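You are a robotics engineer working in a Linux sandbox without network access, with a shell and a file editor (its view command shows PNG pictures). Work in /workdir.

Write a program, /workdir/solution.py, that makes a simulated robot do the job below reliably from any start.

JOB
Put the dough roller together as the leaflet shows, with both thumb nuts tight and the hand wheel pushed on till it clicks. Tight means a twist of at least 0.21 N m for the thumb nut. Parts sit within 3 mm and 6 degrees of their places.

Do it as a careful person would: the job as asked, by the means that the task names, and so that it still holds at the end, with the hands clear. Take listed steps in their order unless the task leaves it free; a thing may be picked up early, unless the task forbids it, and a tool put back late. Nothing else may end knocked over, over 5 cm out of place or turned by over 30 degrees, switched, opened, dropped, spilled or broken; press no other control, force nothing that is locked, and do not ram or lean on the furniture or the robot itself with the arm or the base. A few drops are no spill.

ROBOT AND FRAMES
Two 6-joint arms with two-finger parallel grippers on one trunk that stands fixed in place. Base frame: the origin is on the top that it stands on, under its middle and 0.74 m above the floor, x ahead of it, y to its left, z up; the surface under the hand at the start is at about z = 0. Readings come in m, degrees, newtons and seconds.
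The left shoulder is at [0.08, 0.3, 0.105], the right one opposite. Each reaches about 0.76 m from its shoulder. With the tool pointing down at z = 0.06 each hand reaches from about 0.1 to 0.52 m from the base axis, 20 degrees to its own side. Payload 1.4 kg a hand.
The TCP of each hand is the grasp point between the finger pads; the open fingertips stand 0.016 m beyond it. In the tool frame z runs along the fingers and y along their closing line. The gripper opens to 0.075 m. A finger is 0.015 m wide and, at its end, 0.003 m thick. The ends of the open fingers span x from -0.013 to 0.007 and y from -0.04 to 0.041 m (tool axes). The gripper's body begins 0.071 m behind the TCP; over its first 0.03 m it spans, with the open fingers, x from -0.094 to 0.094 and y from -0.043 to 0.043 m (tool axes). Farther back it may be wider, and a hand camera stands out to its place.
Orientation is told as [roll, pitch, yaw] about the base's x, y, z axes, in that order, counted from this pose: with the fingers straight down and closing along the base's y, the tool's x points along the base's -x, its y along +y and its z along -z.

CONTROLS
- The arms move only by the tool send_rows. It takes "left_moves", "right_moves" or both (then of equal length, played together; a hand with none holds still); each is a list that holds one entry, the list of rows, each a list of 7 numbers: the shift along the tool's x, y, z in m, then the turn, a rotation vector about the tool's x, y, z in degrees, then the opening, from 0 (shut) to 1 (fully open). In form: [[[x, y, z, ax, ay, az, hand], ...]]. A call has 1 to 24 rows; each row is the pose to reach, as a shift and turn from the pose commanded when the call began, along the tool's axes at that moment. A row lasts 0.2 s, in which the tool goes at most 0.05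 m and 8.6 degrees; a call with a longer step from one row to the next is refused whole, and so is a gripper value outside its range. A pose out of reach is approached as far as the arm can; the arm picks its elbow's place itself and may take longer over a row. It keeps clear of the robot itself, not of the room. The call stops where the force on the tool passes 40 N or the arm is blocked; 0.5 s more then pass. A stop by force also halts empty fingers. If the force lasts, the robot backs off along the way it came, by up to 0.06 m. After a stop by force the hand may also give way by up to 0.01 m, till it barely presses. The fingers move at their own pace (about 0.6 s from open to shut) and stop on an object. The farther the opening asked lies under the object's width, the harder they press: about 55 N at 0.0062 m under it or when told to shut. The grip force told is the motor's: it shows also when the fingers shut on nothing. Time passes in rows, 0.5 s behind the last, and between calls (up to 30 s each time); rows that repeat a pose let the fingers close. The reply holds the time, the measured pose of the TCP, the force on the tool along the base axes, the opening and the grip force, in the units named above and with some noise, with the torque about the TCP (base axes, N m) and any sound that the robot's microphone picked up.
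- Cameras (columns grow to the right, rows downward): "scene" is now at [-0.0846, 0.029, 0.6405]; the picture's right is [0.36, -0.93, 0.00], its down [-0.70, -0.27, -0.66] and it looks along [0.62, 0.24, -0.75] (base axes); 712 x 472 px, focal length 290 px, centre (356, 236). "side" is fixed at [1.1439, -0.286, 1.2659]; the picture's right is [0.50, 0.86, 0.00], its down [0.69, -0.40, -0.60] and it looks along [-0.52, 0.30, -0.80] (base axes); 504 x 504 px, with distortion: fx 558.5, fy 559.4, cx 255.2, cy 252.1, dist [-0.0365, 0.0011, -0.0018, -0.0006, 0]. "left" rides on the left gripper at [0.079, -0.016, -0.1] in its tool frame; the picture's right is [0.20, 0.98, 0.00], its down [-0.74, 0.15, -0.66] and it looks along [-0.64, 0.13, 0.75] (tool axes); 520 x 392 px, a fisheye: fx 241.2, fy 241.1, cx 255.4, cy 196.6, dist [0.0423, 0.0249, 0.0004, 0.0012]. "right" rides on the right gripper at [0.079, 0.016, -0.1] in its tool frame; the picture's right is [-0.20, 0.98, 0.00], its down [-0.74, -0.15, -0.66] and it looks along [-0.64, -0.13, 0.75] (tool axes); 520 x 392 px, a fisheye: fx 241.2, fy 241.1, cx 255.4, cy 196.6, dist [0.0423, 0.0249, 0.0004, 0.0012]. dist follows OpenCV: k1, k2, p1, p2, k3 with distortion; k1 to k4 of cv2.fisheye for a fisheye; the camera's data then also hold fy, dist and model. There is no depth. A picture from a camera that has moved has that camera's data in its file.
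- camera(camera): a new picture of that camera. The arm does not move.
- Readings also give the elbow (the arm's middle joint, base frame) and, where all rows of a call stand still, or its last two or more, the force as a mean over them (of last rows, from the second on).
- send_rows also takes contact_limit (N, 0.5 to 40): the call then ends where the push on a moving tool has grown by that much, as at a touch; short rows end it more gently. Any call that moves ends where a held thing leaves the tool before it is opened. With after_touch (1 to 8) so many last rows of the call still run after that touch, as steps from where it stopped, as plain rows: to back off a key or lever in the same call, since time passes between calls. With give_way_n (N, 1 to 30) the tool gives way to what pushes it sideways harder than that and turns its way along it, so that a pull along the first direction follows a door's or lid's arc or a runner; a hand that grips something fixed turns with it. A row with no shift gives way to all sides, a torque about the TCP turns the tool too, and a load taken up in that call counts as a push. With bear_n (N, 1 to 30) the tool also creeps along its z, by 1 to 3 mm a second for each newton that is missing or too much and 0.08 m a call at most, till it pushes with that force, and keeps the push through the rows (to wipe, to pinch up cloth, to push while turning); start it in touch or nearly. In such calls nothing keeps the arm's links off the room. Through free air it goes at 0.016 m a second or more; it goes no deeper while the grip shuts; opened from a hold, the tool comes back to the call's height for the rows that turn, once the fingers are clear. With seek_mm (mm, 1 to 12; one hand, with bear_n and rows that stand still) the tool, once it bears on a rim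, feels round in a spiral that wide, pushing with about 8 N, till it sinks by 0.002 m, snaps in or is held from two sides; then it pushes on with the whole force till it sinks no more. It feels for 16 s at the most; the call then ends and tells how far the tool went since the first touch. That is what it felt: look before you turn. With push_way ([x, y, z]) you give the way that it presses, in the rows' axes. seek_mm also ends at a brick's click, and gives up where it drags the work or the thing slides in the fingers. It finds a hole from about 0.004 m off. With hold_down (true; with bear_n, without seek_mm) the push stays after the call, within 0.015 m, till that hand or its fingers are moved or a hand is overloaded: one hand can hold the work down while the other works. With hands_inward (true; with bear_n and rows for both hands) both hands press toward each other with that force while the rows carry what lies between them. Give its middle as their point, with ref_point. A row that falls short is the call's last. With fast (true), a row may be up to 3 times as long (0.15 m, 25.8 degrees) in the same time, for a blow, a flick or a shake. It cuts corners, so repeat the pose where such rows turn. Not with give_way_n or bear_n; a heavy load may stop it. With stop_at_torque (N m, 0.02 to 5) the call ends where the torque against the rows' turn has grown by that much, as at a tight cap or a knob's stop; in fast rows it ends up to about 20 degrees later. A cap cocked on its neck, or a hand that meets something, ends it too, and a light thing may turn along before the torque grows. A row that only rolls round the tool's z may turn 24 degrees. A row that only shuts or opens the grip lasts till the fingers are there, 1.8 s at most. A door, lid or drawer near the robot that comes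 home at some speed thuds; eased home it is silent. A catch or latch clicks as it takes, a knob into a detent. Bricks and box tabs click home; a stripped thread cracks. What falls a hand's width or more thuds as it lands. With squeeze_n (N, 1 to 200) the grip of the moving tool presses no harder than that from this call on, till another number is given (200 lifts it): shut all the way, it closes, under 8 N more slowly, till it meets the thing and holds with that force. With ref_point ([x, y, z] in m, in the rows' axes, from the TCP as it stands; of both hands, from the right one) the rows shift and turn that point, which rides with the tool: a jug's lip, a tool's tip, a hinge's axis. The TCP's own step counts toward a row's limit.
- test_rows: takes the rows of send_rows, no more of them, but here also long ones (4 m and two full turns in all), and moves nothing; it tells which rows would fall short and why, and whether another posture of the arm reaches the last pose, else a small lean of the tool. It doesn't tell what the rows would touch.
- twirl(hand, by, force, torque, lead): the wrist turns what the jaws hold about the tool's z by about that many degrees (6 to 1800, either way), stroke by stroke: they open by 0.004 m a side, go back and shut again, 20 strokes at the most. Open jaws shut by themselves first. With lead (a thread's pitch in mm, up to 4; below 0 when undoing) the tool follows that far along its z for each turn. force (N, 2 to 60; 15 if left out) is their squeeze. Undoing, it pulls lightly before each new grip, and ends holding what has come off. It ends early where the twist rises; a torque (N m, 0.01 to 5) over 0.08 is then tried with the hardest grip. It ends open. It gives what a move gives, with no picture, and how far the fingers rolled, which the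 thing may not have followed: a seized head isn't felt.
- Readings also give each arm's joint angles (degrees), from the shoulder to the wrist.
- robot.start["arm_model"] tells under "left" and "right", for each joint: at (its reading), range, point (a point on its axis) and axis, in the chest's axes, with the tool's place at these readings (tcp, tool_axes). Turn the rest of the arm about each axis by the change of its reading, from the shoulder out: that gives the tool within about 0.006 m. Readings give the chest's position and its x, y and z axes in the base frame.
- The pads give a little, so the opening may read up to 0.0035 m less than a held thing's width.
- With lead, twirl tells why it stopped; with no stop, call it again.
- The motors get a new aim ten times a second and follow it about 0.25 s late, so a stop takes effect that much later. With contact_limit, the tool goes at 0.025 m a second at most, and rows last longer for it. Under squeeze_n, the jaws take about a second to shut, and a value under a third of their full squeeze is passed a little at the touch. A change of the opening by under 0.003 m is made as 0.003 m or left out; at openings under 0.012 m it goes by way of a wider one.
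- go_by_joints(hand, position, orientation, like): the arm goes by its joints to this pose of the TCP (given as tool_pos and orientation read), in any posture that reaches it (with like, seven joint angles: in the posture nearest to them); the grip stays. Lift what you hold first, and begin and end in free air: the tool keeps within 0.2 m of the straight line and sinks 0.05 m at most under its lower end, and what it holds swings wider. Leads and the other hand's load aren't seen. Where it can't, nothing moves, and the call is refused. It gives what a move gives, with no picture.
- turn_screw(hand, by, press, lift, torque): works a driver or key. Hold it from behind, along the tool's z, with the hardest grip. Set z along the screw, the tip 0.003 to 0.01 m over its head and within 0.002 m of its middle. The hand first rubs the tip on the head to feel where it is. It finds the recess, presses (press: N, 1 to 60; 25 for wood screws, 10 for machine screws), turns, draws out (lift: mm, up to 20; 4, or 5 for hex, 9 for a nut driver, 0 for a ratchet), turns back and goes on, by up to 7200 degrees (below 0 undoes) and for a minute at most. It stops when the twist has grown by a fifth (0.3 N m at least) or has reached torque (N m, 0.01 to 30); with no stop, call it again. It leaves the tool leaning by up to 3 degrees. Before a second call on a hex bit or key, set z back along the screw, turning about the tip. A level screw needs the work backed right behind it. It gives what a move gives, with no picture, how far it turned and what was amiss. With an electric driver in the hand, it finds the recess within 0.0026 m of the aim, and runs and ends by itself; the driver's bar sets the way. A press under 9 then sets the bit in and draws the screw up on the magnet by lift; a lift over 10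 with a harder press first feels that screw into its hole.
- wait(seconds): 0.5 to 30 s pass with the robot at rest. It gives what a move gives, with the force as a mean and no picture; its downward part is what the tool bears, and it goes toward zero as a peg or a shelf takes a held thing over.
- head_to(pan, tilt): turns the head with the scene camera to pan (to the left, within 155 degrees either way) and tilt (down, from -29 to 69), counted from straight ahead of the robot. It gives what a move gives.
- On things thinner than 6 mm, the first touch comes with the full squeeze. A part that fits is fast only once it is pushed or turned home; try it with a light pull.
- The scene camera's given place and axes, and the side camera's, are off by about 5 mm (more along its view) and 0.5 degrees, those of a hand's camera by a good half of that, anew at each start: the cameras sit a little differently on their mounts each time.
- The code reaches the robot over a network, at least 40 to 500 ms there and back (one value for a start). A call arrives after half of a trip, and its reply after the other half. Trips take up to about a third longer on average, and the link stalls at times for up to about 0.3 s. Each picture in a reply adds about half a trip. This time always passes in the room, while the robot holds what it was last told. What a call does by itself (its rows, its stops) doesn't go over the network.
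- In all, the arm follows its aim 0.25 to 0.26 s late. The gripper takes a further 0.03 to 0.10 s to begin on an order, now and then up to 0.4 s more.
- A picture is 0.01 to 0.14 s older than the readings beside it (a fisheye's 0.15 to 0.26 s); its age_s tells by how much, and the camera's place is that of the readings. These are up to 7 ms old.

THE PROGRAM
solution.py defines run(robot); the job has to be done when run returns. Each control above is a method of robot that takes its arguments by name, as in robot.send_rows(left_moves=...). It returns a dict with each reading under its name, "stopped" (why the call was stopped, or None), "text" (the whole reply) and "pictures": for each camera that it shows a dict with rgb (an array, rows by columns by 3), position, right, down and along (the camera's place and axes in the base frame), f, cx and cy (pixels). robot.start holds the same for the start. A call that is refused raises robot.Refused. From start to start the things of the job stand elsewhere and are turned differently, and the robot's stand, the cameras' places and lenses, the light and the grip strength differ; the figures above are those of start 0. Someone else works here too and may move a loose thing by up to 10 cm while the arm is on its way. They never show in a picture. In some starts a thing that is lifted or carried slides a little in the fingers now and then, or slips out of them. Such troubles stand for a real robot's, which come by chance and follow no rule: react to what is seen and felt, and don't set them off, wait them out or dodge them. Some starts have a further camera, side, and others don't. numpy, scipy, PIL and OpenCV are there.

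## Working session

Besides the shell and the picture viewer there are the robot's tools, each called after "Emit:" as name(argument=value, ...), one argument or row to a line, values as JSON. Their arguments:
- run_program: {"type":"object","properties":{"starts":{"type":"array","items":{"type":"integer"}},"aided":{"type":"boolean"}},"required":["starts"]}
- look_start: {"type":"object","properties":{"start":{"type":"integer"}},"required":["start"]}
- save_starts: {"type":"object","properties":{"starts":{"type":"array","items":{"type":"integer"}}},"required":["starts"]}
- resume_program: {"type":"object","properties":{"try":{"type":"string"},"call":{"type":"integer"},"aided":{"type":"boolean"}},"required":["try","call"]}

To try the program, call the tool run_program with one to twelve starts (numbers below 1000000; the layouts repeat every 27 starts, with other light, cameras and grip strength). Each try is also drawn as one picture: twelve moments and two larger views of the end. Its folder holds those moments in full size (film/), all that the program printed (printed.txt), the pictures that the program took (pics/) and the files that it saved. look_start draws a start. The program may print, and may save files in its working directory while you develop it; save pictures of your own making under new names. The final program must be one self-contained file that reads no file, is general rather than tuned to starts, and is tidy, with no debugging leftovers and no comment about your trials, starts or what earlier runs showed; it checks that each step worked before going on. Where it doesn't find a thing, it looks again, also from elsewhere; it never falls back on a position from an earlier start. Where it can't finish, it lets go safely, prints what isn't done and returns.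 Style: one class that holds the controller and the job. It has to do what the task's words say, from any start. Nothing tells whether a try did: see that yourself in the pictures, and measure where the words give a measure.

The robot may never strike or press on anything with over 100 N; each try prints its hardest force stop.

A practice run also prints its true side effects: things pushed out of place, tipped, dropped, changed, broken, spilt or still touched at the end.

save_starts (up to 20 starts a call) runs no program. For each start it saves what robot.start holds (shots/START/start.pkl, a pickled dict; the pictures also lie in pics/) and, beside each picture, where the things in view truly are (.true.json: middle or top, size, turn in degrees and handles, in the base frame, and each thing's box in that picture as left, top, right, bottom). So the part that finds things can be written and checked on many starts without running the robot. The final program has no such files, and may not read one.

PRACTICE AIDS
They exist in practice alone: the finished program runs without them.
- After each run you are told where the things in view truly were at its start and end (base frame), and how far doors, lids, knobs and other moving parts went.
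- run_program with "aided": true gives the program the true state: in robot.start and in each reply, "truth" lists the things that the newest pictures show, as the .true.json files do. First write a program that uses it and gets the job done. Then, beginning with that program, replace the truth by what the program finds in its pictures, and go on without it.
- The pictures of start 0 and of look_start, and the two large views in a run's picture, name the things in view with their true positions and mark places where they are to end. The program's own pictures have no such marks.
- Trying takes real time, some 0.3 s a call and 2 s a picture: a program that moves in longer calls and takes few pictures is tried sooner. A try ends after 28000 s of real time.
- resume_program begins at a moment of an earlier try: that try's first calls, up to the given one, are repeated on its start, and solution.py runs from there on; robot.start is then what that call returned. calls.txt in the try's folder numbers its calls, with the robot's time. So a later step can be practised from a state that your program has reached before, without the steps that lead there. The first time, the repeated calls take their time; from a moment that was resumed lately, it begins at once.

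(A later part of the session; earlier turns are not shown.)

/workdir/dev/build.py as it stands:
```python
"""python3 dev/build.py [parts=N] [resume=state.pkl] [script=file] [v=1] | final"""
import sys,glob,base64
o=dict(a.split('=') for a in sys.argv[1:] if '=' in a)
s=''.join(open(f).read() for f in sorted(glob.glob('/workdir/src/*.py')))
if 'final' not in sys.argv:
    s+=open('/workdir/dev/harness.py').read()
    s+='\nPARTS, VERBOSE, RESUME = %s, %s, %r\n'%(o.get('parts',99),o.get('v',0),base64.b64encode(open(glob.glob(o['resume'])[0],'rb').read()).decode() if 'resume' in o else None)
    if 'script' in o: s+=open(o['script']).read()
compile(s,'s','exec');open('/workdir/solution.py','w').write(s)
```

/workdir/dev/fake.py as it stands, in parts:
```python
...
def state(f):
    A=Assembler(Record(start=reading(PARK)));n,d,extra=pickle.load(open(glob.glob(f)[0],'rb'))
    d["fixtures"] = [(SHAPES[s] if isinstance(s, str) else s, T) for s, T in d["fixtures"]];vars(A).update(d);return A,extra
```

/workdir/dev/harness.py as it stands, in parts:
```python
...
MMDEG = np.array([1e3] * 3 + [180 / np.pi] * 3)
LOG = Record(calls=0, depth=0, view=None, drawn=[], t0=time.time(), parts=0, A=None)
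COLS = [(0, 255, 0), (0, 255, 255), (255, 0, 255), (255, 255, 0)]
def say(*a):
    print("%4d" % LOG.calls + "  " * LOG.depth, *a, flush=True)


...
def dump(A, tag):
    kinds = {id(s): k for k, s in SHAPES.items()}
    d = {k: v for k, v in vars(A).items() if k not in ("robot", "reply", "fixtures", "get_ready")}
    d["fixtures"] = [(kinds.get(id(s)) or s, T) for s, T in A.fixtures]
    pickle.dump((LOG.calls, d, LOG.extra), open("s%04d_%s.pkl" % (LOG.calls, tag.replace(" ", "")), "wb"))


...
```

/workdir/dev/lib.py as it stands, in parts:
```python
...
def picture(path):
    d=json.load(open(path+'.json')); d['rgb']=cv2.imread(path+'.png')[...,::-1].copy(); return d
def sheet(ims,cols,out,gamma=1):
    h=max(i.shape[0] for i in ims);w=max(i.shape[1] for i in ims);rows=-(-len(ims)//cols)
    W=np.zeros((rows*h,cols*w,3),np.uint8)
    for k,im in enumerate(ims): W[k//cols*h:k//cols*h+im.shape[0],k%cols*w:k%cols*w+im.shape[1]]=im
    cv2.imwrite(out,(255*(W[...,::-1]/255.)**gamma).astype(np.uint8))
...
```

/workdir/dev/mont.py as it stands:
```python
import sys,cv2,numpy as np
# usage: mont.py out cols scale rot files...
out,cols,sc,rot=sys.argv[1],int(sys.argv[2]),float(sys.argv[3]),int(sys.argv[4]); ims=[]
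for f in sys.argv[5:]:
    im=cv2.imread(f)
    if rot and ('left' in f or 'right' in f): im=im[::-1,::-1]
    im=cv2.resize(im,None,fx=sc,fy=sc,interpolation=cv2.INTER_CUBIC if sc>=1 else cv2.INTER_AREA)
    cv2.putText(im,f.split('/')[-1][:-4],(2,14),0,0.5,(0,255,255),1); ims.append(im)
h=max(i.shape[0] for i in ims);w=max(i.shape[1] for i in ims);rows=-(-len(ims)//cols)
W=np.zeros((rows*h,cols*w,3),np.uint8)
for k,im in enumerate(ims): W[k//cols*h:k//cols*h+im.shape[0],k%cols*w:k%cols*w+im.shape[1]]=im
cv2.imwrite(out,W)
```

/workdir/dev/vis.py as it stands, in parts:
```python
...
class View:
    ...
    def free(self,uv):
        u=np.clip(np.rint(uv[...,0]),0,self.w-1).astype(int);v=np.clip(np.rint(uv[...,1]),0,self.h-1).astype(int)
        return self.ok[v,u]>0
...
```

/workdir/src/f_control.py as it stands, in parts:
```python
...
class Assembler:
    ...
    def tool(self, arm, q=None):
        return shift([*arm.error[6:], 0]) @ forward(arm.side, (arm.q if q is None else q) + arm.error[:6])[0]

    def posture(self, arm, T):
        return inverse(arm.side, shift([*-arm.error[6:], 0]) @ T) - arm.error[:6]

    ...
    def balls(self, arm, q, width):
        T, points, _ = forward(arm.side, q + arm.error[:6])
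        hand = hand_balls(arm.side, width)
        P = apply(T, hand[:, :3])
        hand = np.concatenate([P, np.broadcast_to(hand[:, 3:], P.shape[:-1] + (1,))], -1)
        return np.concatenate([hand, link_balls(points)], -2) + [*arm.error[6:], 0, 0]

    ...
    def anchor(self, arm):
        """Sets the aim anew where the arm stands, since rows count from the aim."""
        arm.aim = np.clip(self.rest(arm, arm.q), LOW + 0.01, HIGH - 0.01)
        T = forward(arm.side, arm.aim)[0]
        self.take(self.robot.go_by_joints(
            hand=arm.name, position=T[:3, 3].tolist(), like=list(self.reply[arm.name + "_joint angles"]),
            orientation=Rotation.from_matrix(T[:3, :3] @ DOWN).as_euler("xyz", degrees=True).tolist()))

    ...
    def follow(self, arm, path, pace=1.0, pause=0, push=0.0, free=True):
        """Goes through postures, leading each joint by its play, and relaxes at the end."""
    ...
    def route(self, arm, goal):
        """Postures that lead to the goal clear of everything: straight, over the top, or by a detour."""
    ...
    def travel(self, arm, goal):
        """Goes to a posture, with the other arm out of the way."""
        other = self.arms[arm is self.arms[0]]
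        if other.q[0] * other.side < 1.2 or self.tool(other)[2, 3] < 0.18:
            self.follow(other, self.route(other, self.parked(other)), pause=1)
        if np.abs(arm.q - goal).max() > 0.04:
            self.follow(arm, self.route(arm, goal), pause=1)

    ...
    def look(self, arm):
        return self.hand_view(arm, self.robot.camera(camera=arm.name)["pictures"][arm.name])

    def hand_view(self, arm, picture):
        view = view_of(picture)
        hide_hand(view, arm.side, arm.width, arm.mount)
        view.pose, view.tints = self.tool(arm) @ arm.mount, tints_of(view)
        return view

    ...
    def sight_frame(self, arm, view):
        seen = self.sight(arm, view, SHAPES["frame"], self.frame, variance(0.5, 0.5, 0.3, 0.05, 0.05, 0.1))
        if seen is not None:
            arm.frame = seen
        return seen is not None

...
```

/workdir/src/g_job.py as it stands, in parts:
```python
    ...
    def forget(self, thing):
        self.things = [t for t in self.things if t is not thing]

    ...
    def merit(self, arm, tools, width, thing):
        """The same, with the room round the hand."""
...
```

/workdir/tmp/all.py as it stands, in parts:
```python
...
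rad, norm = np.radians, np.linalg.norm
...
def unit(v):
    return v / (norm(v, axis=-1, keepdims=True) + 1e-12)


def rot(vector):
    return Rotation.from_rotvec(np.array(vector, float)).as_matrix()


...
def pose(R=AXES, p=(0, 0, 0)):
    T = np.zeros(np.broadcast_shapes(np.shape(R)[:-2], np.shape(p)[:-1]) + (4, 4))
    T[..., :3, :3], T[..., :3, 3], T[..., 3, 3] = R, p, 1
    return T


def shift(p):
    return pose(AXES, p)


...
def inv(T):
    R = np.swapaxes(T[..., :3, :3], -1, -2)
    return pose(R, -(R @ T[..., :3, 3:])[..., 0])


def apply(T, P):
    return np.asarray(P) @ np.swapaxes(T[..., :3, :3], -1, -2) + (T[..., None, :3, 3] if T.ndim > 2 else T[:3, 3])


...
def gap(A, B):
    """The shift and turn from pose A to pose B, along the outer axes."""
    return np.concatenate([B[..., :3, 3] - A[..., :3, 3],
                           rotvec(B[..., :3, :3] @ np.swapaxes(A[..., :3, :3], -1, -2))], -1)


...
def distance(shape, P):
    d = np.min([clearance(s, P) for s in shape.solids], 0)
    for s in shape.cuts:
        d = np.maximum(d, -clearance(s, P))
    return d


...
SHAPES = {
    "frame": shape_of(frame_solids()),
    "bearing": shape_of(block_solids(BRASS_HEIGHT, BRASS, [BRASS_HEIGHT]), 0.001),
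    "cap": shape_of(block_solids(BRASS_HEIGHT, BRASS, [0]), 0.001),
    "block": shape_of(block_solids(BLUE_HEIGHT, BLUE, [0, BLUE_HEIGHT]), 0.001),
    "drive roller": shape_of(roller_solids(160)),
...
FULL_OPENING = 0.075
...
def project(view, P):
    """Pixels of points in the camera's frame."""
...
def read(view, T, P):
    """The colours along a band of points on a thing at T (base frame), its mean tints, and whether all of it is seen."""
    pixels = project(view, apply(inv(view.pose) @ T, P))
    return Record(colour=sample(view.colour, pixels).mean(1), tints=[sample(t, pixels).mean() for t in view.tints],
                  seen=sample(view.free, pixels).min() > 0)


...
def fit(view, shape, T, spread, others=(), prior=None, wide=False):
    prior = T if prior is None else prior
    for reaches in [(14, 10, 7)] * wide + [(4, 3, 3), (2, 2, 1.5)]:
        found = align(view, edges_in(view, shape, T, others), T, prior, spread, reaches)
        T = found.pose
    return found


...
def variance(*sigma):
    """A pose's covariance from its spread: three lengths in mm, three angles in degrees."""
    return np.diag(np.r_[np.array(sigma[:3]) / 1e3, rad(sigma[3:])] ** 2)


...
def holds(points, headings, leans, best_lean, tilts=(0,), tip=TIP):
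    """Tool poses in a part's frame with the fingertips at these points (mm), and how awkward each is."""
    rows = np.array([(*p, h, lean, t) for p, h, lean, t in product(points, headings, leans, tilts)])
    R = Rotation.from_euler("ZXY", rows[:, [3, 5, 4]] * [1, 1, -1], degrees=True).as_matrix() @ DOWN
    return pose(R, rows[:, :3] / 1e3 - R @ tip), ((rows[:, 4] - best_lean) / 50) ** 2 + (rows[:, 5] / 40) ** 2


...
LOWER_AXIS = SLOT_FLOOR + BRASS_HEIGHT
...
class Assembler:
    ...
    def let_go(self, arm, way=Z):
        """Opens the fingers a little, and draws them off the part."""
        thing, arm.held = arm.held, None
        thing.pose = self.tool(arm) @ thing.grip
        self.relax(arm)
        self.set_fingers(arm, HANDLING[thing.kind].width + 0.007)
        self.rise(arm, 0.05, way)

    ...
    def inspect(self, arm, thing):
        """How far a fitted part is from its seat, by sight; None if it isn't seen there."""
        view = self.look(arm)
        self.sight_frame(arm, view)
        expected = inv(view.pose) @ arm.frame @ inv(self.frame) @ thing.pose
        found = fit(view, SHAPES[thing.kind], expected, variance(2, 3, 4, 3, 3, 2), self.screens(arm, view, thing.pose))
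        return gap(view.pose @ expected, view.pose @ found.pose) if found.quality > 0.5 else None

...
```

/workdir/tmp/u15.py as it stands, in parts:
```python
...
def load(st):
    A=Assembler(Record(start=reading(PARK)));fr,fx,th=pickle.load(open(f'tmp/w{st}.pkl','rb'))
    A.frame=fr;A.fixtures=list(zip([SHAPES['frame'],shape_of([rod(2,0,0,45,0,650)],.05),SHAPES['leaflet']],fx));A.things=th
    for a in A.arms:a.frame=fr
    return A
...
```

View /workdir/runs/019_start0/film.png

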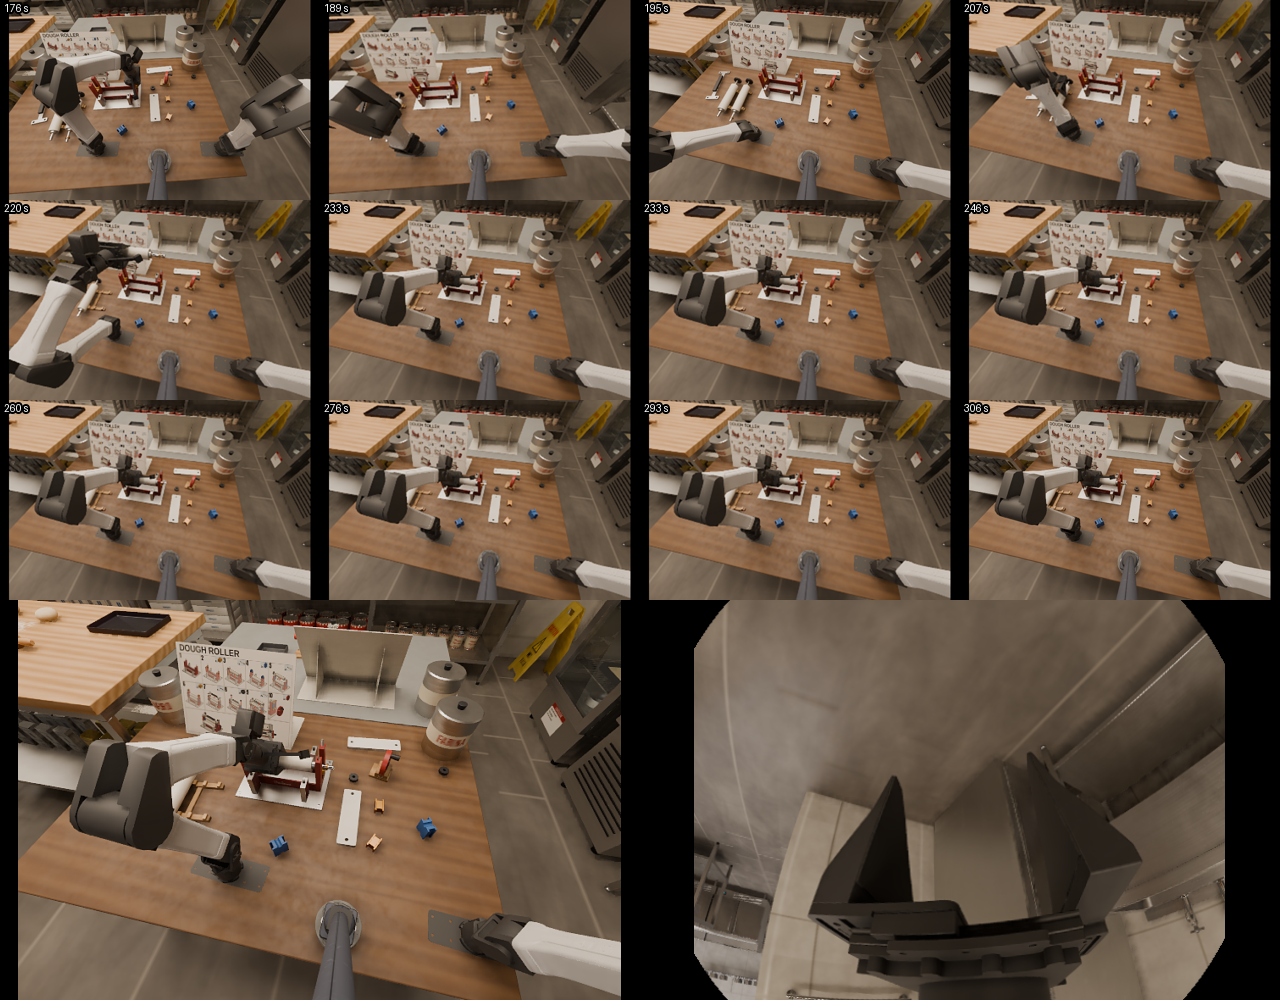

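```bash
cd /workdir && cat > tmp/v1.py <<'E'
exec(open('/workdir/dev/fake.py').read())
A,extra=state('runs/019_start0/s0135*')
arm=A.arms[0]
print(np.degrees(arm.q))
T=A.tool(arm); F=arm.frame
print(inv(F)@T)
for dz in (0,-0.008,-0.016):
    q=A.posture(arm,shift(dz*Z)@T)
    b=A.balls(arm,q,arm.width)
    P=apply(inv(F),b[:,:3]); d=distance(SHAPES['frame'],P)-b[:,3]
    k=np.argsort(d)[:4]; print(dz,[(int(i),(P[i]*1e3).round(0),round(b[i,3]*1e3),round(d[i]*1e3,1)) for i in k], (inv(F)@shift(dz*Z)@T@arm.held.grip)[:3,3]*1e3)
im=cv2.imread('runs/019_start0/film/11_306s.png');print(im.shape)
E
python3 tmp/v1.py; ls runs/019_start0/pics | tail -8
```

```text
[ -0.8935 -12.357  138.7469  18.3341   3.4282 -92.5883]
[[-0.0043 -0.7699  0.6382  0.    ]
 [-1.      0.0029 -0.0033  0.0009]
 [ 0.0007 -0.6382 -0.7699  0.0805]
 [ 0.      0.      0.      1.    ]]
0 [(171, array([-63.,  62., 106.]), 11, np.float64(13.6)), (48, array([-48.,  90., 139.]), 5, np.float64(15.1)), (44, array([-41.,  90., 145.]), 5, np.float64(15.2)), (2, array([-54.,  81., 146.]), 14, np.float64(17.8))] [-1.2069 -1.2286 81.9623]
-0.008 [(171, array([-63.,  62.,  98.]), 11, np.float64(8.1)), (44, array([-41.,  90., 137.]), 5, np.float64(13.0)), (40, array([-33.,  90., 143.]), 5, np.float64(14.3)), (48, array([-48.,  90., 131.]), 5, np.float64(14.8))] [-1.1838 -1.2287 73.9623]
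-0.016 [(171, array([-63.,  62.,  90.]), 11, np.float64(5.0)), (35, array([-77.,  79.,  99.]), 5, np.float64(8.4)), (64, array([-77.,  90.,  99.]), 5, np.float64(10.8)), (31, array([-77.,  90.,  99.]), 5, np.float64(10.8))] [-1.1607 -1.2287 65.9623]
(400, 640, 3)
155_left.json
155_left.png
159_left.json
159_left.png
161_left.json
161_left.png
164_left.json
164_left.png
```

```bash
cd /workdir && cat > tmp/v2.py <<'E'
exec(open('/workdir/dev/fake.py').read())
np.set_printoptions(precision=2)
D=pickle.load(open('runs/019_start0/data.pkl','rb'))
for n,side,kind,grip,q0,q1,aim,F,Tq in D:
    if n>=88: print(n,np.degrees(q1-q0),'aim-q',np.degrees(aim-q1),np.round(F,1))
E
python3 tmp/v2.py; grep -n "inspect\|let_down\|=====" runs/012_start0/printed.txt | cut -c1-200
```

```text
89 [ -45.64  -32.91   25.84  -45.72   19.53 -131.82] aim-q [ 0.49 -2.17 -0.47 -7.18 -1.69 -0.54] [ 2.5 -1.7 -2.8]
91 [  0.24   3.1   16.26 -21.23  -0.67   0.36] aim-q [-0.17 -1.3  -1.81 -6.22 -0.72 -1.13] [ 0.2 -0.6 -6. ]
93 [-0.13  0.47 -0.09  0.12  0.13  0.42] aim-q [ 0.04 -1.81 -1.86 -5.84 -0.76 -1.1 ] [ 0.9  1.  -7. ]
94 [ 0.25  0.    0.01 -0.15 -0.6  -0.02] aim-q [ 0.27 -1.75 -1.96 -5.46 -1.02 -0.86] [-0.8  0.6 -5.7]
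95 [-0.05 -0.05  0.03  0.56  0.66  0.05] aim-q [ 0.07 -1.7  -1.98 -5.81 -0.93 -0.95] [-0.5  0.4 -6. ]
97 [-0.01  1.72 -0.23 -0.89 -0.02  0.45] aim-q [ 0.03 -1.07 -1.66 -4.71 -1.02 -1.43] [-2.4  1.2 -6.3]
98 [ 0.15 -2.22 -0.51  2.31 -0.49 -0.29] aim-q [ 0.35 -1.2  -2.18 -5.52 -1.33 -0.87] [-2.7  0.2 -7.7]
100 [-0.32  1.13 -0.05 -0.54  0.54 -0.14] aim-q [ 0.33 -1.67 -1.97 -5.95 -1.16 -0.89] [ 0.1  1.5 -7.5]
101 [-0.08 -0.03 -0.   -0.02  0.47 -0.63] aim-q [ 0.1  -1.58 -2.01 -5.78 -1.   -0.51] [-0.3  1.8 -8.1]
102 [ 0.47  0.02  0.03 -0.05 -1.07  0.79] aim-q [ 0.08 -1.63 -2.05 -5.74 -0.82 -0.99] [ 0.7 -1.5 -6. ]
104 [-0.13  0.07 -0.05 -0.02  0.1   0.03] aim-q [ 0.17 -1.68 -1.96 -5.77 -0.78 -0.94] [ 0.7  1.1 -6. ]
105 [ 0.04 -0.07 -0.04  0.11  0.2   0.07] aim-q [ 0.   -1.55 -1.98 -5.9  -0.64 -0.97] [ 0.   1.1 -7. ]
106 [-0.05 -0.01  0.01 -0.   -0.03  0.04] aim-q [ 0.09 -1.6  -2.02 -5.78 -0.6  -1.06] [ 1.3  1.9 -6.3]
108 [ 0.09  0.03  0.05 -0.45  0.34 -0.25] aim-q [-0.05 -1.64 -2.07 -5.55 -0.87 -0.83] [ 2.5 -0.3 -6.7]
110 [-0.03  1.85 -0.23 -0.53  0.01  0.17] aim-q [ 0.07 -0.87 -1.73 -4.92 -0.84 -1.03] [-0.6 -0.1 -4.6]
111 [ 0.2  -2.36  0.06  1.46 -0.62 -0.05] aim-q [ 0.18 -1.32 -2.32 -5.11 -1.06 -0.83] [-3.  -0.7 -7.9]
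113 [ 0.09  0.05 -0.01  0.39  0.43  0.03] aim-q [-0.05 -1.56 -2.   -5.23 -1.07 -0.94] [-1.2 -0.4 -7.2]
114 [-0.14 -0.    0.04  0.34 -0.41  0.01] aim-q [ 0.17 -1.51 -2.04 -5.49 -0.89 -0.91] [ 0.4  0.1 -5.9]
115 [ 0.06 -0.18 -0.07  0.08  0.39 -0.01] aim-q [-0.02 -1.59 -1.94 -5.52 -0.96 -0.9 ] [ 0.5 -0.6 -6.9]
117 [-0.23  1.54 -0.09 -0.74  0.18  0.17] aim-q [ 0.27 -0.42 -1.86 -4.36 -1.14 -1.01] [-4.5  0.6 -3.6]
118 [ 0.22 -1.4   0.04  0.41 -0.82 -0.28] aim-q [ 0.33 -1.3  -2.24 -5.35 -1.09 -0.74] [-2.   0.  -7.2]
120 [-0.13  0.32  0.01 -1.19  0.8   0.21] aim-q [ 0.17 -1.43 -2.03 -5.57 -1.28 -0.85] [-0.1 -0.3 -6.4]
122 [ 0.08  0.63 -0.03  0.01 -0.14 -0.4 ] aim-q [-0.05 -1.6  -1.98 -5.52 -1.16 -0.75] [ 0.2  0.4 -6.9]
124 [ 0.03 -0.34  0.01 -0.08 -0.01  0.41] aim-q [ 0.01 -1.55 -2.02 -5.47 -1.05 -0.97] [ 2.  -0.2 -5.9]
126 [-0.12  1.97 -0.1  -0.47  0.08  0.22] aim-q [ 0.16 -1.07 -1.85 -4.78 -1.19 -1.05] [-1.8  0.4 -6.2]
127 [ 0.32 -2.92  0.2   1.47 -0.85 -0.04] aim-q [ 0.2  -1.24 -2.29 -5.12 -1.2  -0.89] [-2.1 -0.9 -5.9]
129 [-0.01  0.1  -0.09  1.1  -0.03 -0.44] aim-q [ 0.05 -1.51 -1.91 -5.56 -1.14 -0.74] [-0.2 -0.5 -5.9]
131 [-0.05  0.48  0.06 -0.54 -0.03  0.04] aim-q [ 0.09 -1.54 -2.06 -5.1  -0.91 -0.86] [-1.3 -1.  -7.2]
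132 [-0.09  0.05 -0.09  0.07  0.5  -0.01] aim-q [ 0.13 -1.5  -1.91 -5.35 -1.25 -0.81] [-0.5 -0.1 -6.2]
134 [-0.11  1.16 -0.1  -0.66  0.04  0.24] aim-q [ 0.15 -0.24 -1.85 -4.32 -1.19 -1.01] [-2.2 -0.1 -2.3]
135 [ 0.15 -1.    0.02  0.45 -0.47 -0.13] aim-q [ 0.22 -1.6  -2.19 -5.35 -1.07 -0.77] [ 0.  -0.4 -6.9]
7:   4 ===== bearing [  0. 116.  47.] clock 14.9 real 22
61:  43     let_down from [-0.8  -0.72 94.92 -1.29  0.69 -0.55]
64:  45     let_down True at [ 1.08 -0.68 18.9  -0.25 -0.03  0.03] F [0. 0. 1.] w 25.0
68:  48 ===== bearing [   0. -116.   47.] clock 114.3 real 235
102:  70     let_down from [-0.08 -0.15 93.55  0.56 -0.32 -0.18]
105:  72     let_down True at [ 0.37 -0.34 17.65  0.11 -0.13  0.07] F [ 0.  2. -0.] w 25.0
109:  75 ===== drive roller [ 0.  0. 67.] clock 178.6 real 370
```

```bash
cd /workdir && cat > tmp/s1.py <<'E'
def script(A, extra):
    arm=A.arms[0]
    A.anchor(arm)
    thing=arm.held
    seat=shift([0,0,LOWER_AXIS/1e3])
    say("at", gap(arm.frame @ seat, A.tool(arm) @ arm.held.grip) * MMDEG)
    A.let_go(arm)
    A.forget(thing); thing.pose=A.frame@seat; A.fitted.append(thing)
    arm.opening=FULL_OPENING
    A.inspect(arm,thing)
    dump(A,"rel")
    for p,head,lean,tilt in (((0,60,170),90,10,0),((0,-60,170),-90,10,0),((-70,100,130),0,30,0),((-70,-100,130),0,30,0),((-70,0,130),0,30,0)):
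        T=A.frame@holds([p],(head,),(lean,),0)[0][0]
        q=A.posture(arm,T)
        m=A.merit(arm,T[None],.075,None)[0]
        say(p,np.degrees(q),m)
        if np.isfinite(m):
            A.travel(arm,q)
            for t in A.fitted: A.inspect(arm,t)
            dump(A,"v")
E
python3 dev/build.py resume='runs/019_start0/s0135*' script=tmp/s1.py
cat > tmp/v3.py <<'E'
exec(open('/workdir/dev/fake.py').read())
A,extra=state('runs/019_start0/s0135*')
arm=A.arms[0];arm.held=None
for p,head,lean,tilt in (((0,60,170),90,10,0),((0,-60,170),-90,10,0),((-70,100,130),0,30,0),((-70,-100,130),0,30,0),((-70,0,130),0,30,0)):
    T=A.frame@holds([p],(head,),(lean,),0)[0][0]
    print(np.degrees(A.posture(arm,T)),A.merit(arm,T[None],.075,None))
print(A.frame)
E
python3 tmp/v3.py
```

```text
[  4.7779  19.0626  67.7997  96.9414  11.3306 -87.8778] [-inf]
[-18.3665  24.5591  60.0894  95.8937  -7.988   68.6499] [-inf]
[ 12.4762 -17.0373 117.5758  53.9922  -3.5313   8.4997] [-0.]
[-32.4937  -5.4359 107.7388  56.6088  18.0872 -31.4028] [-0.]
[-12.2219 -15.8873 116.6971  54.2037   8.7363 -12.9828] [-0.]
[[ 0.998  -0.0625  0.      0.3977]
 [ 0.0625  0.998   0.      0.2634]
 [ 0.      0.      1.      0.    ]
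 [ 0.      0.      0.      1.    ]]
```

```bash
cd /workdir && sed -i 's/((0,60,170),90,10,0),((0,-60,170),-90,10,0),/((0,60,150),90,10,10),((0,-60,150),-90,10,-10),((0,60,150),90,10,-10),((0,-60,150),-90,10,10),/; s/holds(\[p\],(head,),(lean,),0)/holds([p],(head,),(lean,),0,(tilt,))/' tmp/v3.py tmp/s1.py && python3 tmp/v3.py && python3 dev/build.py resume='runs/019_start0/s0135*' script=tmp/s1.py
```

```text
[  4.6041  29.4313  58.429  105.9734  11.6619 -88.0816] [-inf]
[-16.7381  35.3588  48.8609 106.0389 -11.4109  70.3781] [-inf]
[  4.9866   7.27    88.0672  78.4441  10.9331 -87.7038] [-0.0031]
[-20.2767  12.5946  81.9294  76.5711  -4.0049  67.3001] [-0.]
[ 12.4762 -17.0373 117.5758  53.9922  -3.5313   8.4997] [-0.]
[-32.4937  -5.4359 107.7388  56.6088  18.0872 -31.4028] [-0.]
[-12.2219 -15.8873 116.6971  54.2037   8.7363 -12.9828] [-0.]
[[ 0.998  -0.0625  0.      0.3977]
 [ 0.0625  0.998   0.      0.2634]
 [ 0.      0.      1.      0.    ]
 [ 0.      0.      0.      1.    ]]
```

Emit:
resume_program(
  try="019_start0",
  call=134,
)

```text
start 0: the program ran to its end; ended at 310 s after 5 calls; force stops 0; side effects: none; picture: runs/020_start0/film.png
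truly, at the start (base frame, m): 
truly, at the end (base frame, m): 
 136 at [ -0.07  -0.83  10.54   1.58 -19.2   -0.3 ]
 136 let_go
 140   sight left frame q 0.76 n 724 [-0.72  0.36 -1.76  0.01  0.38 -0.01] err [ 0.88 -0.02  0.08 -4.28 -1.34 -0.02] [-13.45   2.27]
 140 inspect drive roller q 0.25 n 55 None
Traceback (most recent call last):
  File "solution.py", line 1478, in run
    script(A, extra)
    ~~~~~~^^^^^^^^^^
  File "solution.py", line 1507, in script
    dump(A,"rel")
    ~~~~^^^^^^^^^
  File "solution.py", line 1386, in dump
    pickle.dump((LOG.calls, d, LOG.extra), open("s%04d_%s.pkl" % (LOG.calls, tag.replace(" ", "")), "wb"))
                               ^^^^^^^^^
AttributeError: 'types.SimpleNamespace' object has no attribute 'extra'
 140 lead [array([[-0.49, -0.87, -1.35, -0.91, -1.18, -0.45],
       [ 0.57,  1.31,  0.89,  1.96,  1.25,  1.04]]), array([[-0.32, -0.88, -1.2 , -1.  , -0.9 , -0.75],
       [ 0.56,  1.14,  0.7 ,  1.33,  1.1 ,  0.8 ]])] clock 309.7 real 230
```

```bash
cd /workdir && sed -i 's/parts=0, A=None)/parts=0, A=None, extra=None)/' dev/harness.py && python3 dev/build.py resume='runs/019_start0/s0135*' script=tmp/s1.py
```

```text
(no output)
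```

Emit:
resume_program(
  try="019_start0",
  call=134,
)

```text
start 0: the program ran to its end; ended at 342 s after 26 calls; force stops 0; side effects: none; picture: runs/021_start0/film.png
truly, at the start (base frame, m): 
truly, at the end (base frame, m): 
 0.79 -0.17  0.05 -4.29 -1.38 -0.11] [-13.31   2.52]
 149 inspect drive roller q 0.79 n 148 [ 4.51  0.03  3.95  0.76  0.05 -2.02]
 149 (-70, 100, 130) [ 12.52 -16.88 117.62  54.03  -3.47   8.55] -0.0
 149 route left 2 to [ 13. -17. 118.  54.  -3.   9.]
 151   sight left frame q 0.78 n 1229 [ 0.32 -1.45 -1.31  0.01  0.09 -0.08] err [ 0.83 -0.12 -0.06 -4.26 -1.39 -0.1 ] [-13.65   2.59]
 151 inspect bearing q 0.75 n 45 [ 0.07 -0.63  1.26  0.08 -1.9   1.45]
 152   sight left frame q 0.78 n 1215 [ 0.32 -1.21 -1.12  0.03  0.07 -0.06] err [ 0.85 -0.08 -0.13 -4.23 -1.4  -0.08] [-13.92   2.65]
 152 inspect bearing q 0.67 n 24 [-0.34 -0.95  0.11 -0.29 -0.91  0.03]
 153   sight left frame q 0.78 n 1217 [ 0.36 -1.05 -0.98  0.03  0.05 -0.06] err [ 0.88 -0.05 -0.2  -4.2  -1.41 -0.07] [-14.13   2.69]
 153 inspect drive roller q 0.42 n 110 None
 153 (-70, -100, 130) [-32.49  -5.19 107.85  56.53  18.16 -31.34] -0.0
 153 route left 2 to [-32.  -5. 108.  57.  18. -31.]
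 155   sight left frame q 0.75 n 1224 [ 0.68  1.73 -0.41  0.13 -0.01  0.27] err [ 0.84 -0.05 -0.22 -4.19 -1.43 -0.09] [-14.21   2.75]
 155 inspect bearing q 0.71 n 18 [-0.22  0.64 -0.33  0.38  0.41 -0.33]
 156   sight left frame q 0.75 n 1230 [ 0.62  1.53 -0.36  0.12 -0.02  0.24] err [ 0.8  -0.06 -0.23 -4.17 -1.44 -0.09] [-14.26   2.8 ]
 156 inspect bearing q 0.90 n 61 [ 0.05  0.72  1.03  0.72 -0.9   0.09]
 157   sight left frame q 0.75 n 1229 [ 0.55  1.33 -0.31  0.1  -0.03  0.21] err [ 0.78 -0.06 -0.25 -4.16 -1.46 -0.09] [-14.31   2.83]
 157 inspect drive roller q 0.33 n 95 None
 157 (-70, 0, 130) [-12.2  -15.59 116.86  54.05   8.9  -12.98] -0.0
 157 route left 1 to [-12. -16. 117.  54.   9. -13.]
 159   sight left frame q 0.82 n 1256 [ 0.13 -0.08 -0.6   0.01  0.04 -0.11] err [ 0.78 -0.06 -0.27 -4.14 -1.45 -0.1 ] [-14.36   2.8 ]
 159 inspect bearing q 0.69 n 25 [ 0.53 -0.8   0.61  0.16  0.23  0.18]
 160   sight left frame q 0.81 n 1250 [ 0.12 -0.08 -0.53 -0.01  0.05 -0.11] err [ 0.78 -0.06 -0.28 -4.13 -1.44 -0.11] [-14.4    2.77]
 160 inspect bearing q 0.54 n 20 [-0.16 -0.94  0.37 -0.78 -0.7  -0.34]
 161   sight left frame q 0.81 n 1249 [ 0.11 -0.06 -0.44 -0.01  0.03 -0.1 ] err [ 0.78 -0.06 -0.3  -4.12 -1.43 -0.12] [-14.44   2.75]
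 161 inspect drive roller q 0.37 n 101 None
 161 lead [array([[-0.56, -0.98, -1.32, -1.08, -1.2 , -0.56],
       [ 0.47,  0.91,  0.9 ,  1.76,  1.24,  0.83]]), array([[-0.32, -0.88, -1.2 , -1.  , -0.9 , -0.75],
       [ 0.56,  1.14,  0.7 ,  1.33,  1.1 ,  0.8 ]])] clock 340.4 real 73
```

```bash
cd /workdir && ls runs/021_start0 runs/021_start0/pics; head -20 runs/021_start0/printed.txt | cut -c1-200; python3 dev/mont.py tmp/m.jpg 2 0.75 0 runs/021_start0/o0145.jpg runs/021_start0/o0149.jpg runs/021_start0/o0153.jpg runs/021_start0/o0157.jpg
```

```text
runs/021_start0:
calls.txt
data.pkl
film
film.png
o0140.jpg
o0142.jpg
o0143.jpg
o0144.jpg
o0147.jpg
o0148.jpg
o0149.jpg
o0151.jpg
o0152.jpg
o0153.jpg
o0155.jpg
o0156.jpg
o0157.jpg
o0159.jpg
o0160.jpg
o0161.jpg
pics
printed.txt
s0140_rel.pkl
s0144_v.pkl
s0149_v.pkl
s0153_v.pkl
s0157_v.pkl
s0161_end.pkl
s0161_v.pkl
solution.py

runs/021_start0/pics:
172_left.json
172_left.png
174_left.json
174_left.png
175_left.json
175_left.png
176_left.json
176_left.png
180_left.json
180_left.png
181_left.json
181_left.png
182_left.json
182_left.png
184_left.json
184_left.png
185_left.json
185_left.png
186_left.json
186_left.png
188_left.json
188_left.png
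189_left.json
189_left.png
190_left.json
190_left.png
193_left.json
193_left.png
194_left.json
194_left.png
195_left.json
195_left.png
 136 at [ -0.07  -0.83  10.54   1.58 -19.2   -0.3 ]
 136 let_go
 140   sight left frame q 0.75 n 706 [-0.74  0.23 -1.73  0.11  0.4   0.09] err [ 0.89 -0.03  0.09 -4.29 -1.36 -0.02] [-13.42   2.33]
 140 inspect drive roller q 0.19 n 40 None
 140 (0, 60, 150) [  4.6   29.47  58.43 105.99  11.69 -88.08] -inf
 140 (0, -60, 150) [-16.75  35.4   48.87 106.05 -11.39  70.37] -inf
 140 (0, 60, 150) [  4.98   7.32  88.06  78.47  10.96 -87.71] -0.0034523322806309397
 140 route left 1 to [  5.   7.  88.  78.  11. -88.]
 142   sight left frame q 0.79 n 933 [-1.75  0.25 -1.44 -0.06  0.4   0.12] err [ 0.86 -0.05  0.07 -4.31 -1.35 -0.02] [-13.43   2.4 ]
 142 inspect bearing q 0.64 n 28 [-0.18 -0.25  1.07  0.81 -0.05  0.04]
 143   sight left frame q 0.78 n 928 [-1.5   0.24 -1.23 -0.05  0.35  0.1 ] err [ 0.84 -0.07  0.06 -4.34 -1.34 -0.03] [-13.45   2.44]
 143 inspect bearing q 0.00 n 0 None
 144   sight left frame q 0.78 n 928 [-1.29  0.23 -1.1  -0.05  0.32  0.1 ] err [ 0.82 -0.09  0.05 -4.36 -1.33 -0.03] [-13.47   2.48]
 144 inspect drive roller q 0.18 n 30 None
 144 (0, -60, 150) [-20.24  12.73  81.93  76.67  -4.    67.29] -0.0
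 144 route left 1 to [-20.  13.  82.  77.  -4.  67.]
 147   sight left frame q 0.75 n 760 [ 0.74  0.91 -0.77  0.15 -0.01 -0.12] err [ 0.81 -0.12  0.05 -4.33 -1.35 -0.06] [-13.4   2.5]
 147 inspect bearing q 0.00 n 0 None
 148   sight left frame q 0.75 n 755 [ 0.62  0.77 -0.64  0.13 -0.01 -0.1 ] err [ 0.8  -0.15  0.05 -4.31 -1.36 -0.09] [-13.35   2.51]
 148 inspect bearing q 0.76 n 37 [ 0.37 -0.22 -0.21 -0.95  0.26  0.04][ WARN:0@0.019] global loadsave.cpp:275 findDecoder imread_('runs/021_start0/o0145.jpg'): can't open/read file: check file path/integrity
Traceback (most recent call last):
  File "/workdir/dev/mont.py", line 7, in <module>
    im=cv2.resize(im,None,fx=sc,fy=sc,interpolation=cv2.INTER_CUBIC if sc>=1 else cv2.INTER_AREA)
cv2.error: OpenCV(4.12.0) /io/opencv/modules/imgproc/src/resize.cpp:4208: error: (-215:Assertion failed) !ssize.empty() in function 'resize'
```

View /workdir/tmp/m.jpg

```text
The path /workdir/tmp/m.jpg does not exist. Please provide a valid path.
```

```bash
cd /workdir && python3 dev/mont.py tmp/m.jpg 2 0.8 0 runs/021_start0/o0144.jpg runs/021_start0/o0149.jpg runs/021_start0/o0153.jpg runs/021_start0/o0157.jpg
```

```text
(no output)
```

View /workdir/tmp/m.jpg

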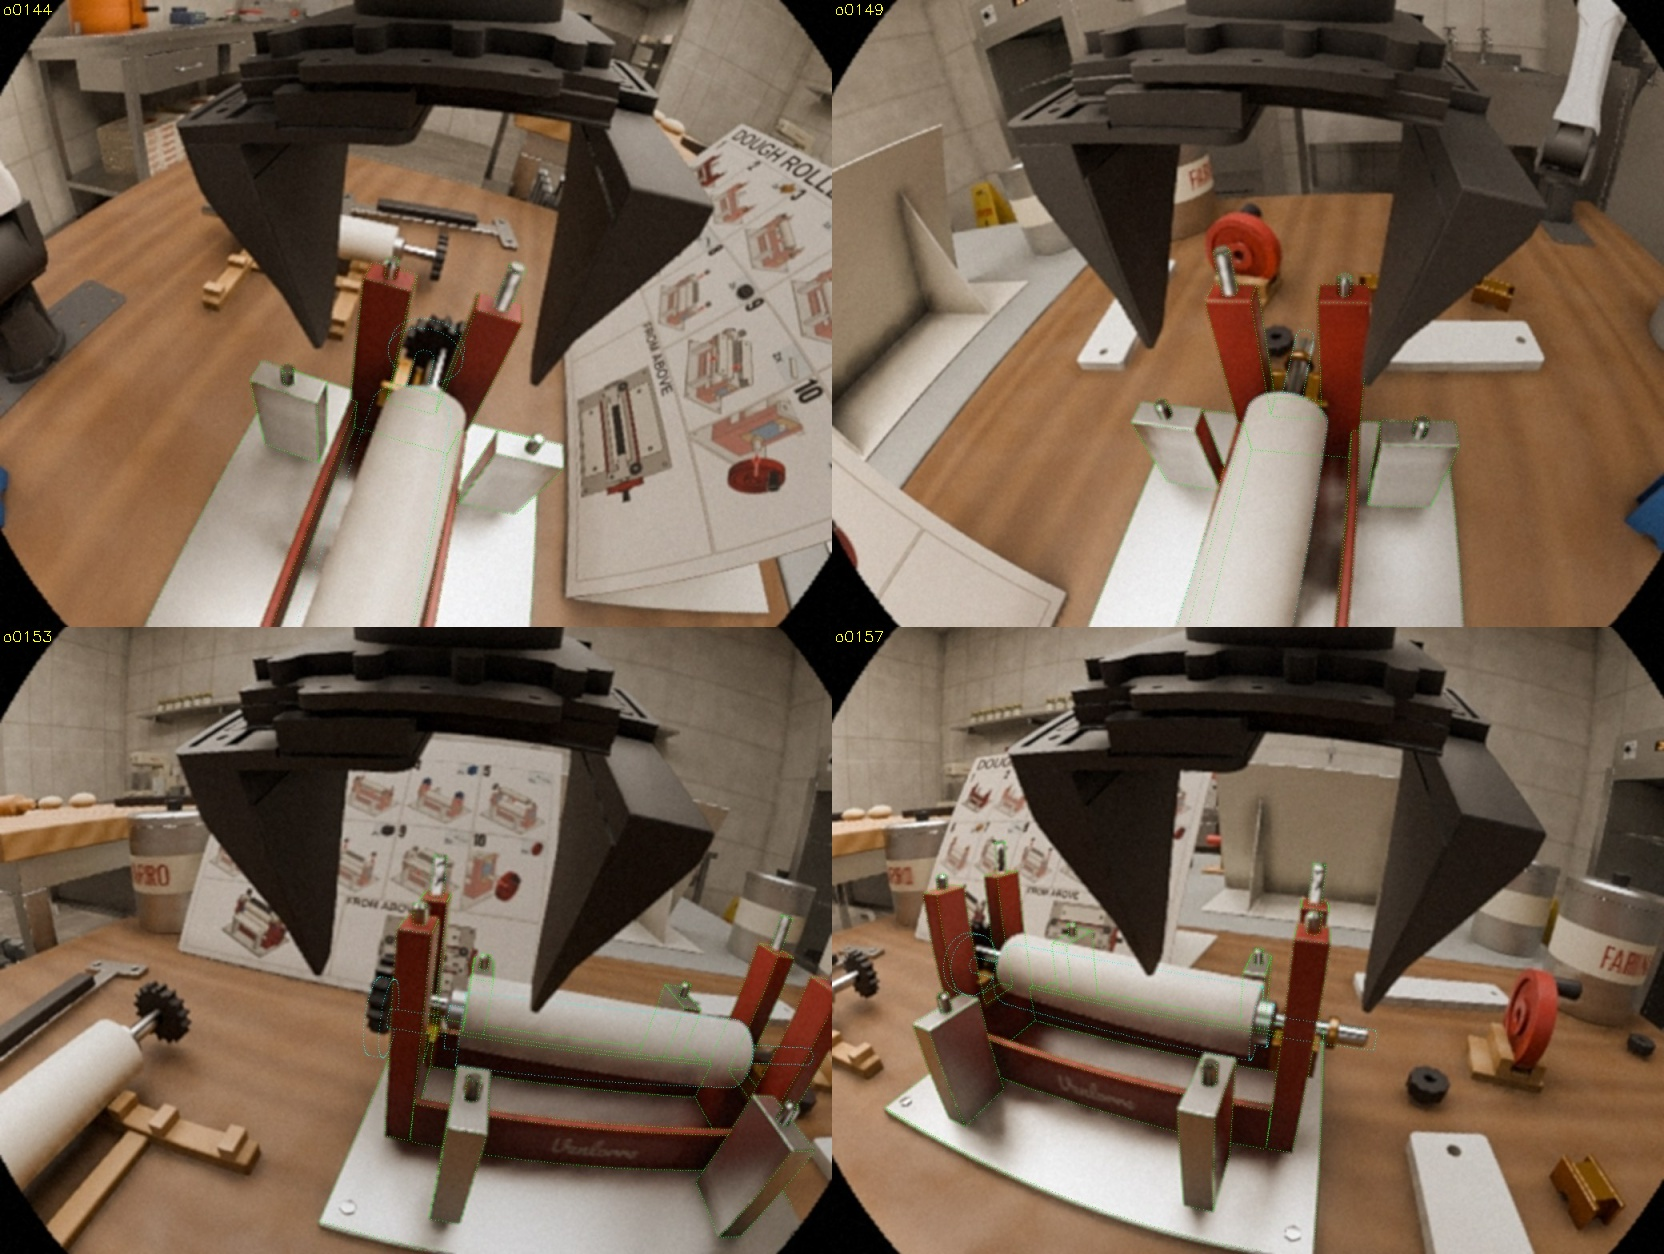

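```bash
cd /workdir && cat > tmp/v4.py <<'E'
exec(open('/workdir/dev/fake.py').read())
np.set_printoptions(precision=2)
MD=np.array([1e3]*3+[57.3]*3)
ims=[]
for s,pic in (('s0144_v','176'),('s0149_v','182'),('s0153_v','186'),('s0157_v','190'),('s0161_v','195')):
    A,_=state(f'runs/021_start0/{s}*');arm=A.arms[0]
    v=A.hand_view(arm,picture(f'runs/021_start0/pics/{pic}_left'))
    F=inv(v.pose)@arm.frame
    sh=SHAPES['drive roller'];T=F@shift([.004,0,.071])
    for k in range(2):
        F=fit(v,SHAPES['frame'],F,variance(3,3,3,1,1,1),[(sh,T)]).pose
        f=fit(v,sh,T,variance(5,5,5,2,.01,3),[(SHAPES['frame'],F)],wide=True);T=f.pose
    print(s,'q %.2f'%f.quality,gap(np.eye(4),inv(F)@T)*MD, (apply(inv(F)@T,[[0,.116,0],[0,-.116,0]])*1e3).round(1).tolist())
    for y in (.116,-.116):
        u=project(v,apply(F,[0,y,.067]));
        if v.free[int(np.clip(u[1],0,391)),int(np.clip(u[0],0,519))] and norm(apply(F,[0,y,.067]))<.3:
            im=cv2.getRectSubPix(v.rgb,(80,80),tuple(u));im=cv2.resize(im,None,fx=5,fy=5,interpolation=cv2.INTER_CUBIC)[::-1,::-1];ims.append(im)
sheet(ims,3,'tmp/m.jpg',.6)
E
python3 tmp/v4.py
```

```text
s0144_v q 0.84 [ 4.41 -0.71 70.64  1.65 -0.08 -1.95] [[8.3, 115.2, 74.0], [0.5, -116.6, 67.3]]
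s0149_v q 0.80 [ 4.52  0.01 71.21  0.63 -0.   -2.09] [[8.7, 115.9, 72.5], [0.3, -115.9, 69.9]]
s0153_v q 0.87 [ 2.63  0.09 72.46  1.89  0.01 -1.24] [[5.1, 116.0, 76.3], [0.1, -115.8, 68.6]]
s0157_v q 0.79 [ 2.38 -2.12 72.45  1.2   0.01 -2.45] [[7.3, 113.8, 74.9], [-2.6, -118.0, 70.0]]
s0161_v q 0.83 [ 3.41 -0.68 71.8   1.26 -0.01 -2.35] [[8.2, 115.2, 74.4], [-1.3, -116.6, 69.2]]
```

View /workdir/tmp/m.jpg

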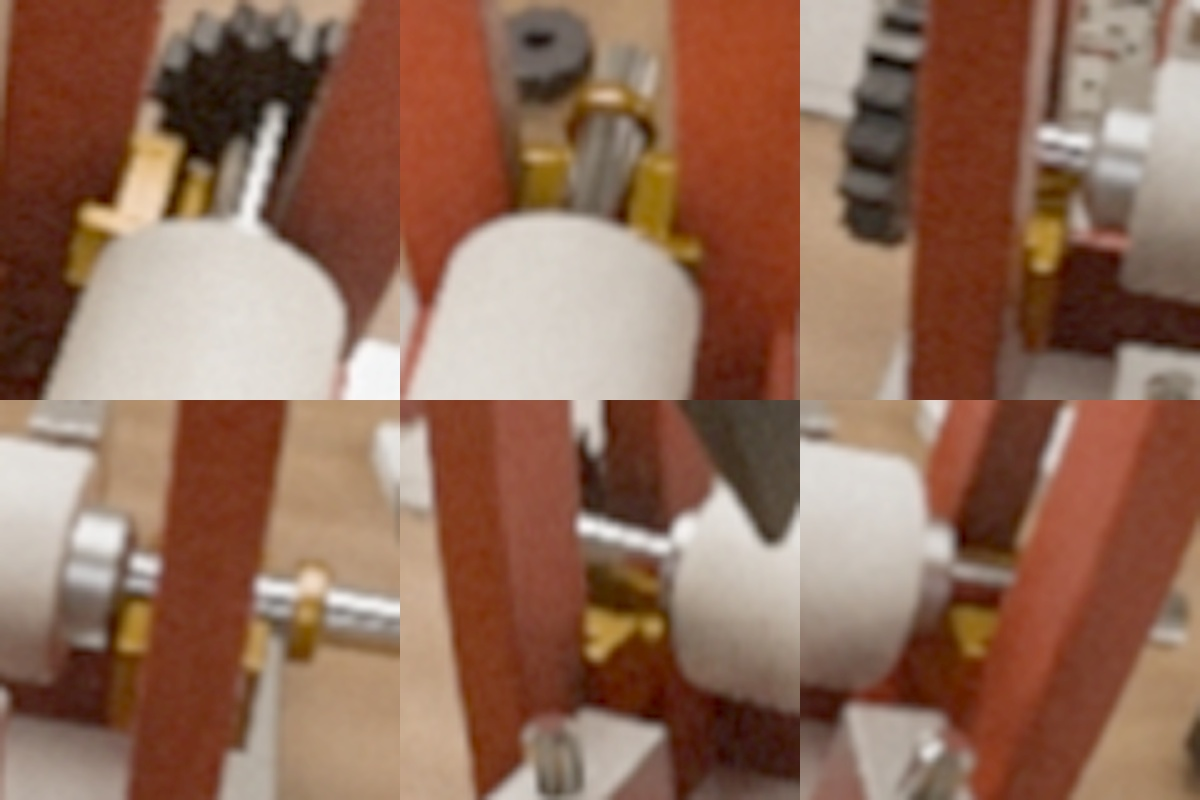

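```bash
cd /workdir && ls runs/011_start0/pics/*.png | xargs -n1 basename | tr '\n' ' '; ls runs; ls tmp/*.py | tr '\n' ' '
```

```text
000_left.png 000_right.png 000_scene.png 000_side.png 011_left.png 013_right.png 017_left.png 019_right.png 023_left.png 025_right.png 030_left.png 033_right.png 036_left.png 039_right.png 042_left.png 045_right.png 049_left.png 051_right.png 053_scene.png 059_left.png 063_left.png 066_left.png 070_left.png 073_left.png 001_start0
004_start0
005_start0
006_start0
006_start1
006_start2
007_start0
007_start1
007_start10
007_start11
007_start2
007_start3
007_start4
007_start5
007_start6
007_start7
007_start8
007_start9
008_start12
008_start13
008_start14
008_start15
008_start16
008_start17
008_start18
008_start19
008_start20
008_start21
008_start22
008_start23
009_start24
009_start25
009_start26
010_start0
011_start0
012_start0
013_start0
014_start0
015_start0
016_start0
017_start0
018_start0
019_start0
020_start0
021_start0
tmp/all.py tmp/ba.py tmp/s1.py tmp/t1.py tmp/t10.py tmp/t11.py tmp/t12.py tmp/t13.py tmp/t14.py tmp/t15.py tmp/t16.py tmp/t2.py tmp/t3.py tmp/t4.py tmp/t5.py tmp/t6.py tmp/t7.py tmp/t8.py tmp/t9.py tmp/u1.py tmp/u10.py tmp/u10b.py tmp/u11.py tmp/u12.py tmp/u13.py tmp/u14.py tmp/u15.py tmp/u16.py tmp/u17.py tmp/u18.py tmp/u19.py tmp/u2.py tmp/u20.py tmp/u21.py tmp/u22.py tmp/u3.py tmp/u4.py tmp/u5.py tmp/u6.py tmp/u7.py tmp/u8.py tmp/u9.py tmp/v1.py tmp/v2.py tmp/v3.py tmp/v4.py 
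```

```bash
cd /workdir && cat > tmp/s2.py <<'E'
def aimat(A,arm,eye,target,pitch):
    d=unit(target-eye); side=unit(np.cross(d,Z)); 
    d=rot(side*rad(pitch))@d
    R=np.column_stack([-side,np.cross(d,-side),d])
    return A.posture(arm,pose(R,eye)@inv(arm.mount))
VIEWS=(((-110,-90,130),(-50,60,100),20),((-130,-70,95),(-50,60,100),5),((-30,-130,230),(-50,60,100),25))
def script(A, extra):
    left,arm=A.arms
    for eye,target,pitch in VIEWS:
        q=aimat(A,arm,apply(A.frame,np.array(eye)/1e3),apply(A.frame,np.array(target)/1e3),pitch)
        m=A.merit(arm,A.tool(arm,q)[None],.075,None)[0] if np.isfinite(q).all() else -np.inf
        say(np.degrees(q),m)
        if np.isfinite(m):
            A.follow(arm,A.route(arm,q),pause=1)
            A.sight_frame(arm,A.look(arm))
            dump(A,"v")
E
cat > tmp/v3.py <<'E'
exec(open('/workdir/dev/fake.py').read())
exec(open('tmp/s2.py').read())
A,extra=state('runs/019_start0/s0135*')
left,arm=A.arms
lb=A.balls(left,left.q,left.width)
for eye in ((-110,-90,130),(-130,-70,95),(-30,-130,230),(-150,-90,130),(-180,-60,130),(-200,-20,150),(-150,-150,130),(-150,-120,150),(-100,-150,170),(-200,-80,110)):
  for pitch in (-20,0,20,40):
    q=aimat(A,arm,apply(A.frame,np.array(eye)/1e3),apply(A.frame,np.array((-50,60,100))/1e3),pitch)
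    if np.isnan(q).any(): continue
    b=A.balls(arm,q,.075)
    d=(norm(b[:,None,:3]-lb[None,:,:3],axis=-1)-b[:,None,3]-lb[:,3]).min()
    m=A.merit(arm,A.tool(arm,q)[None],.075,None)
    if np.isfinite(m) and d>.02: print(eye,pitch,np.degrees(q).round(),m,d)
E
python3 tmp/v3.py
```

```text
(no output)
```

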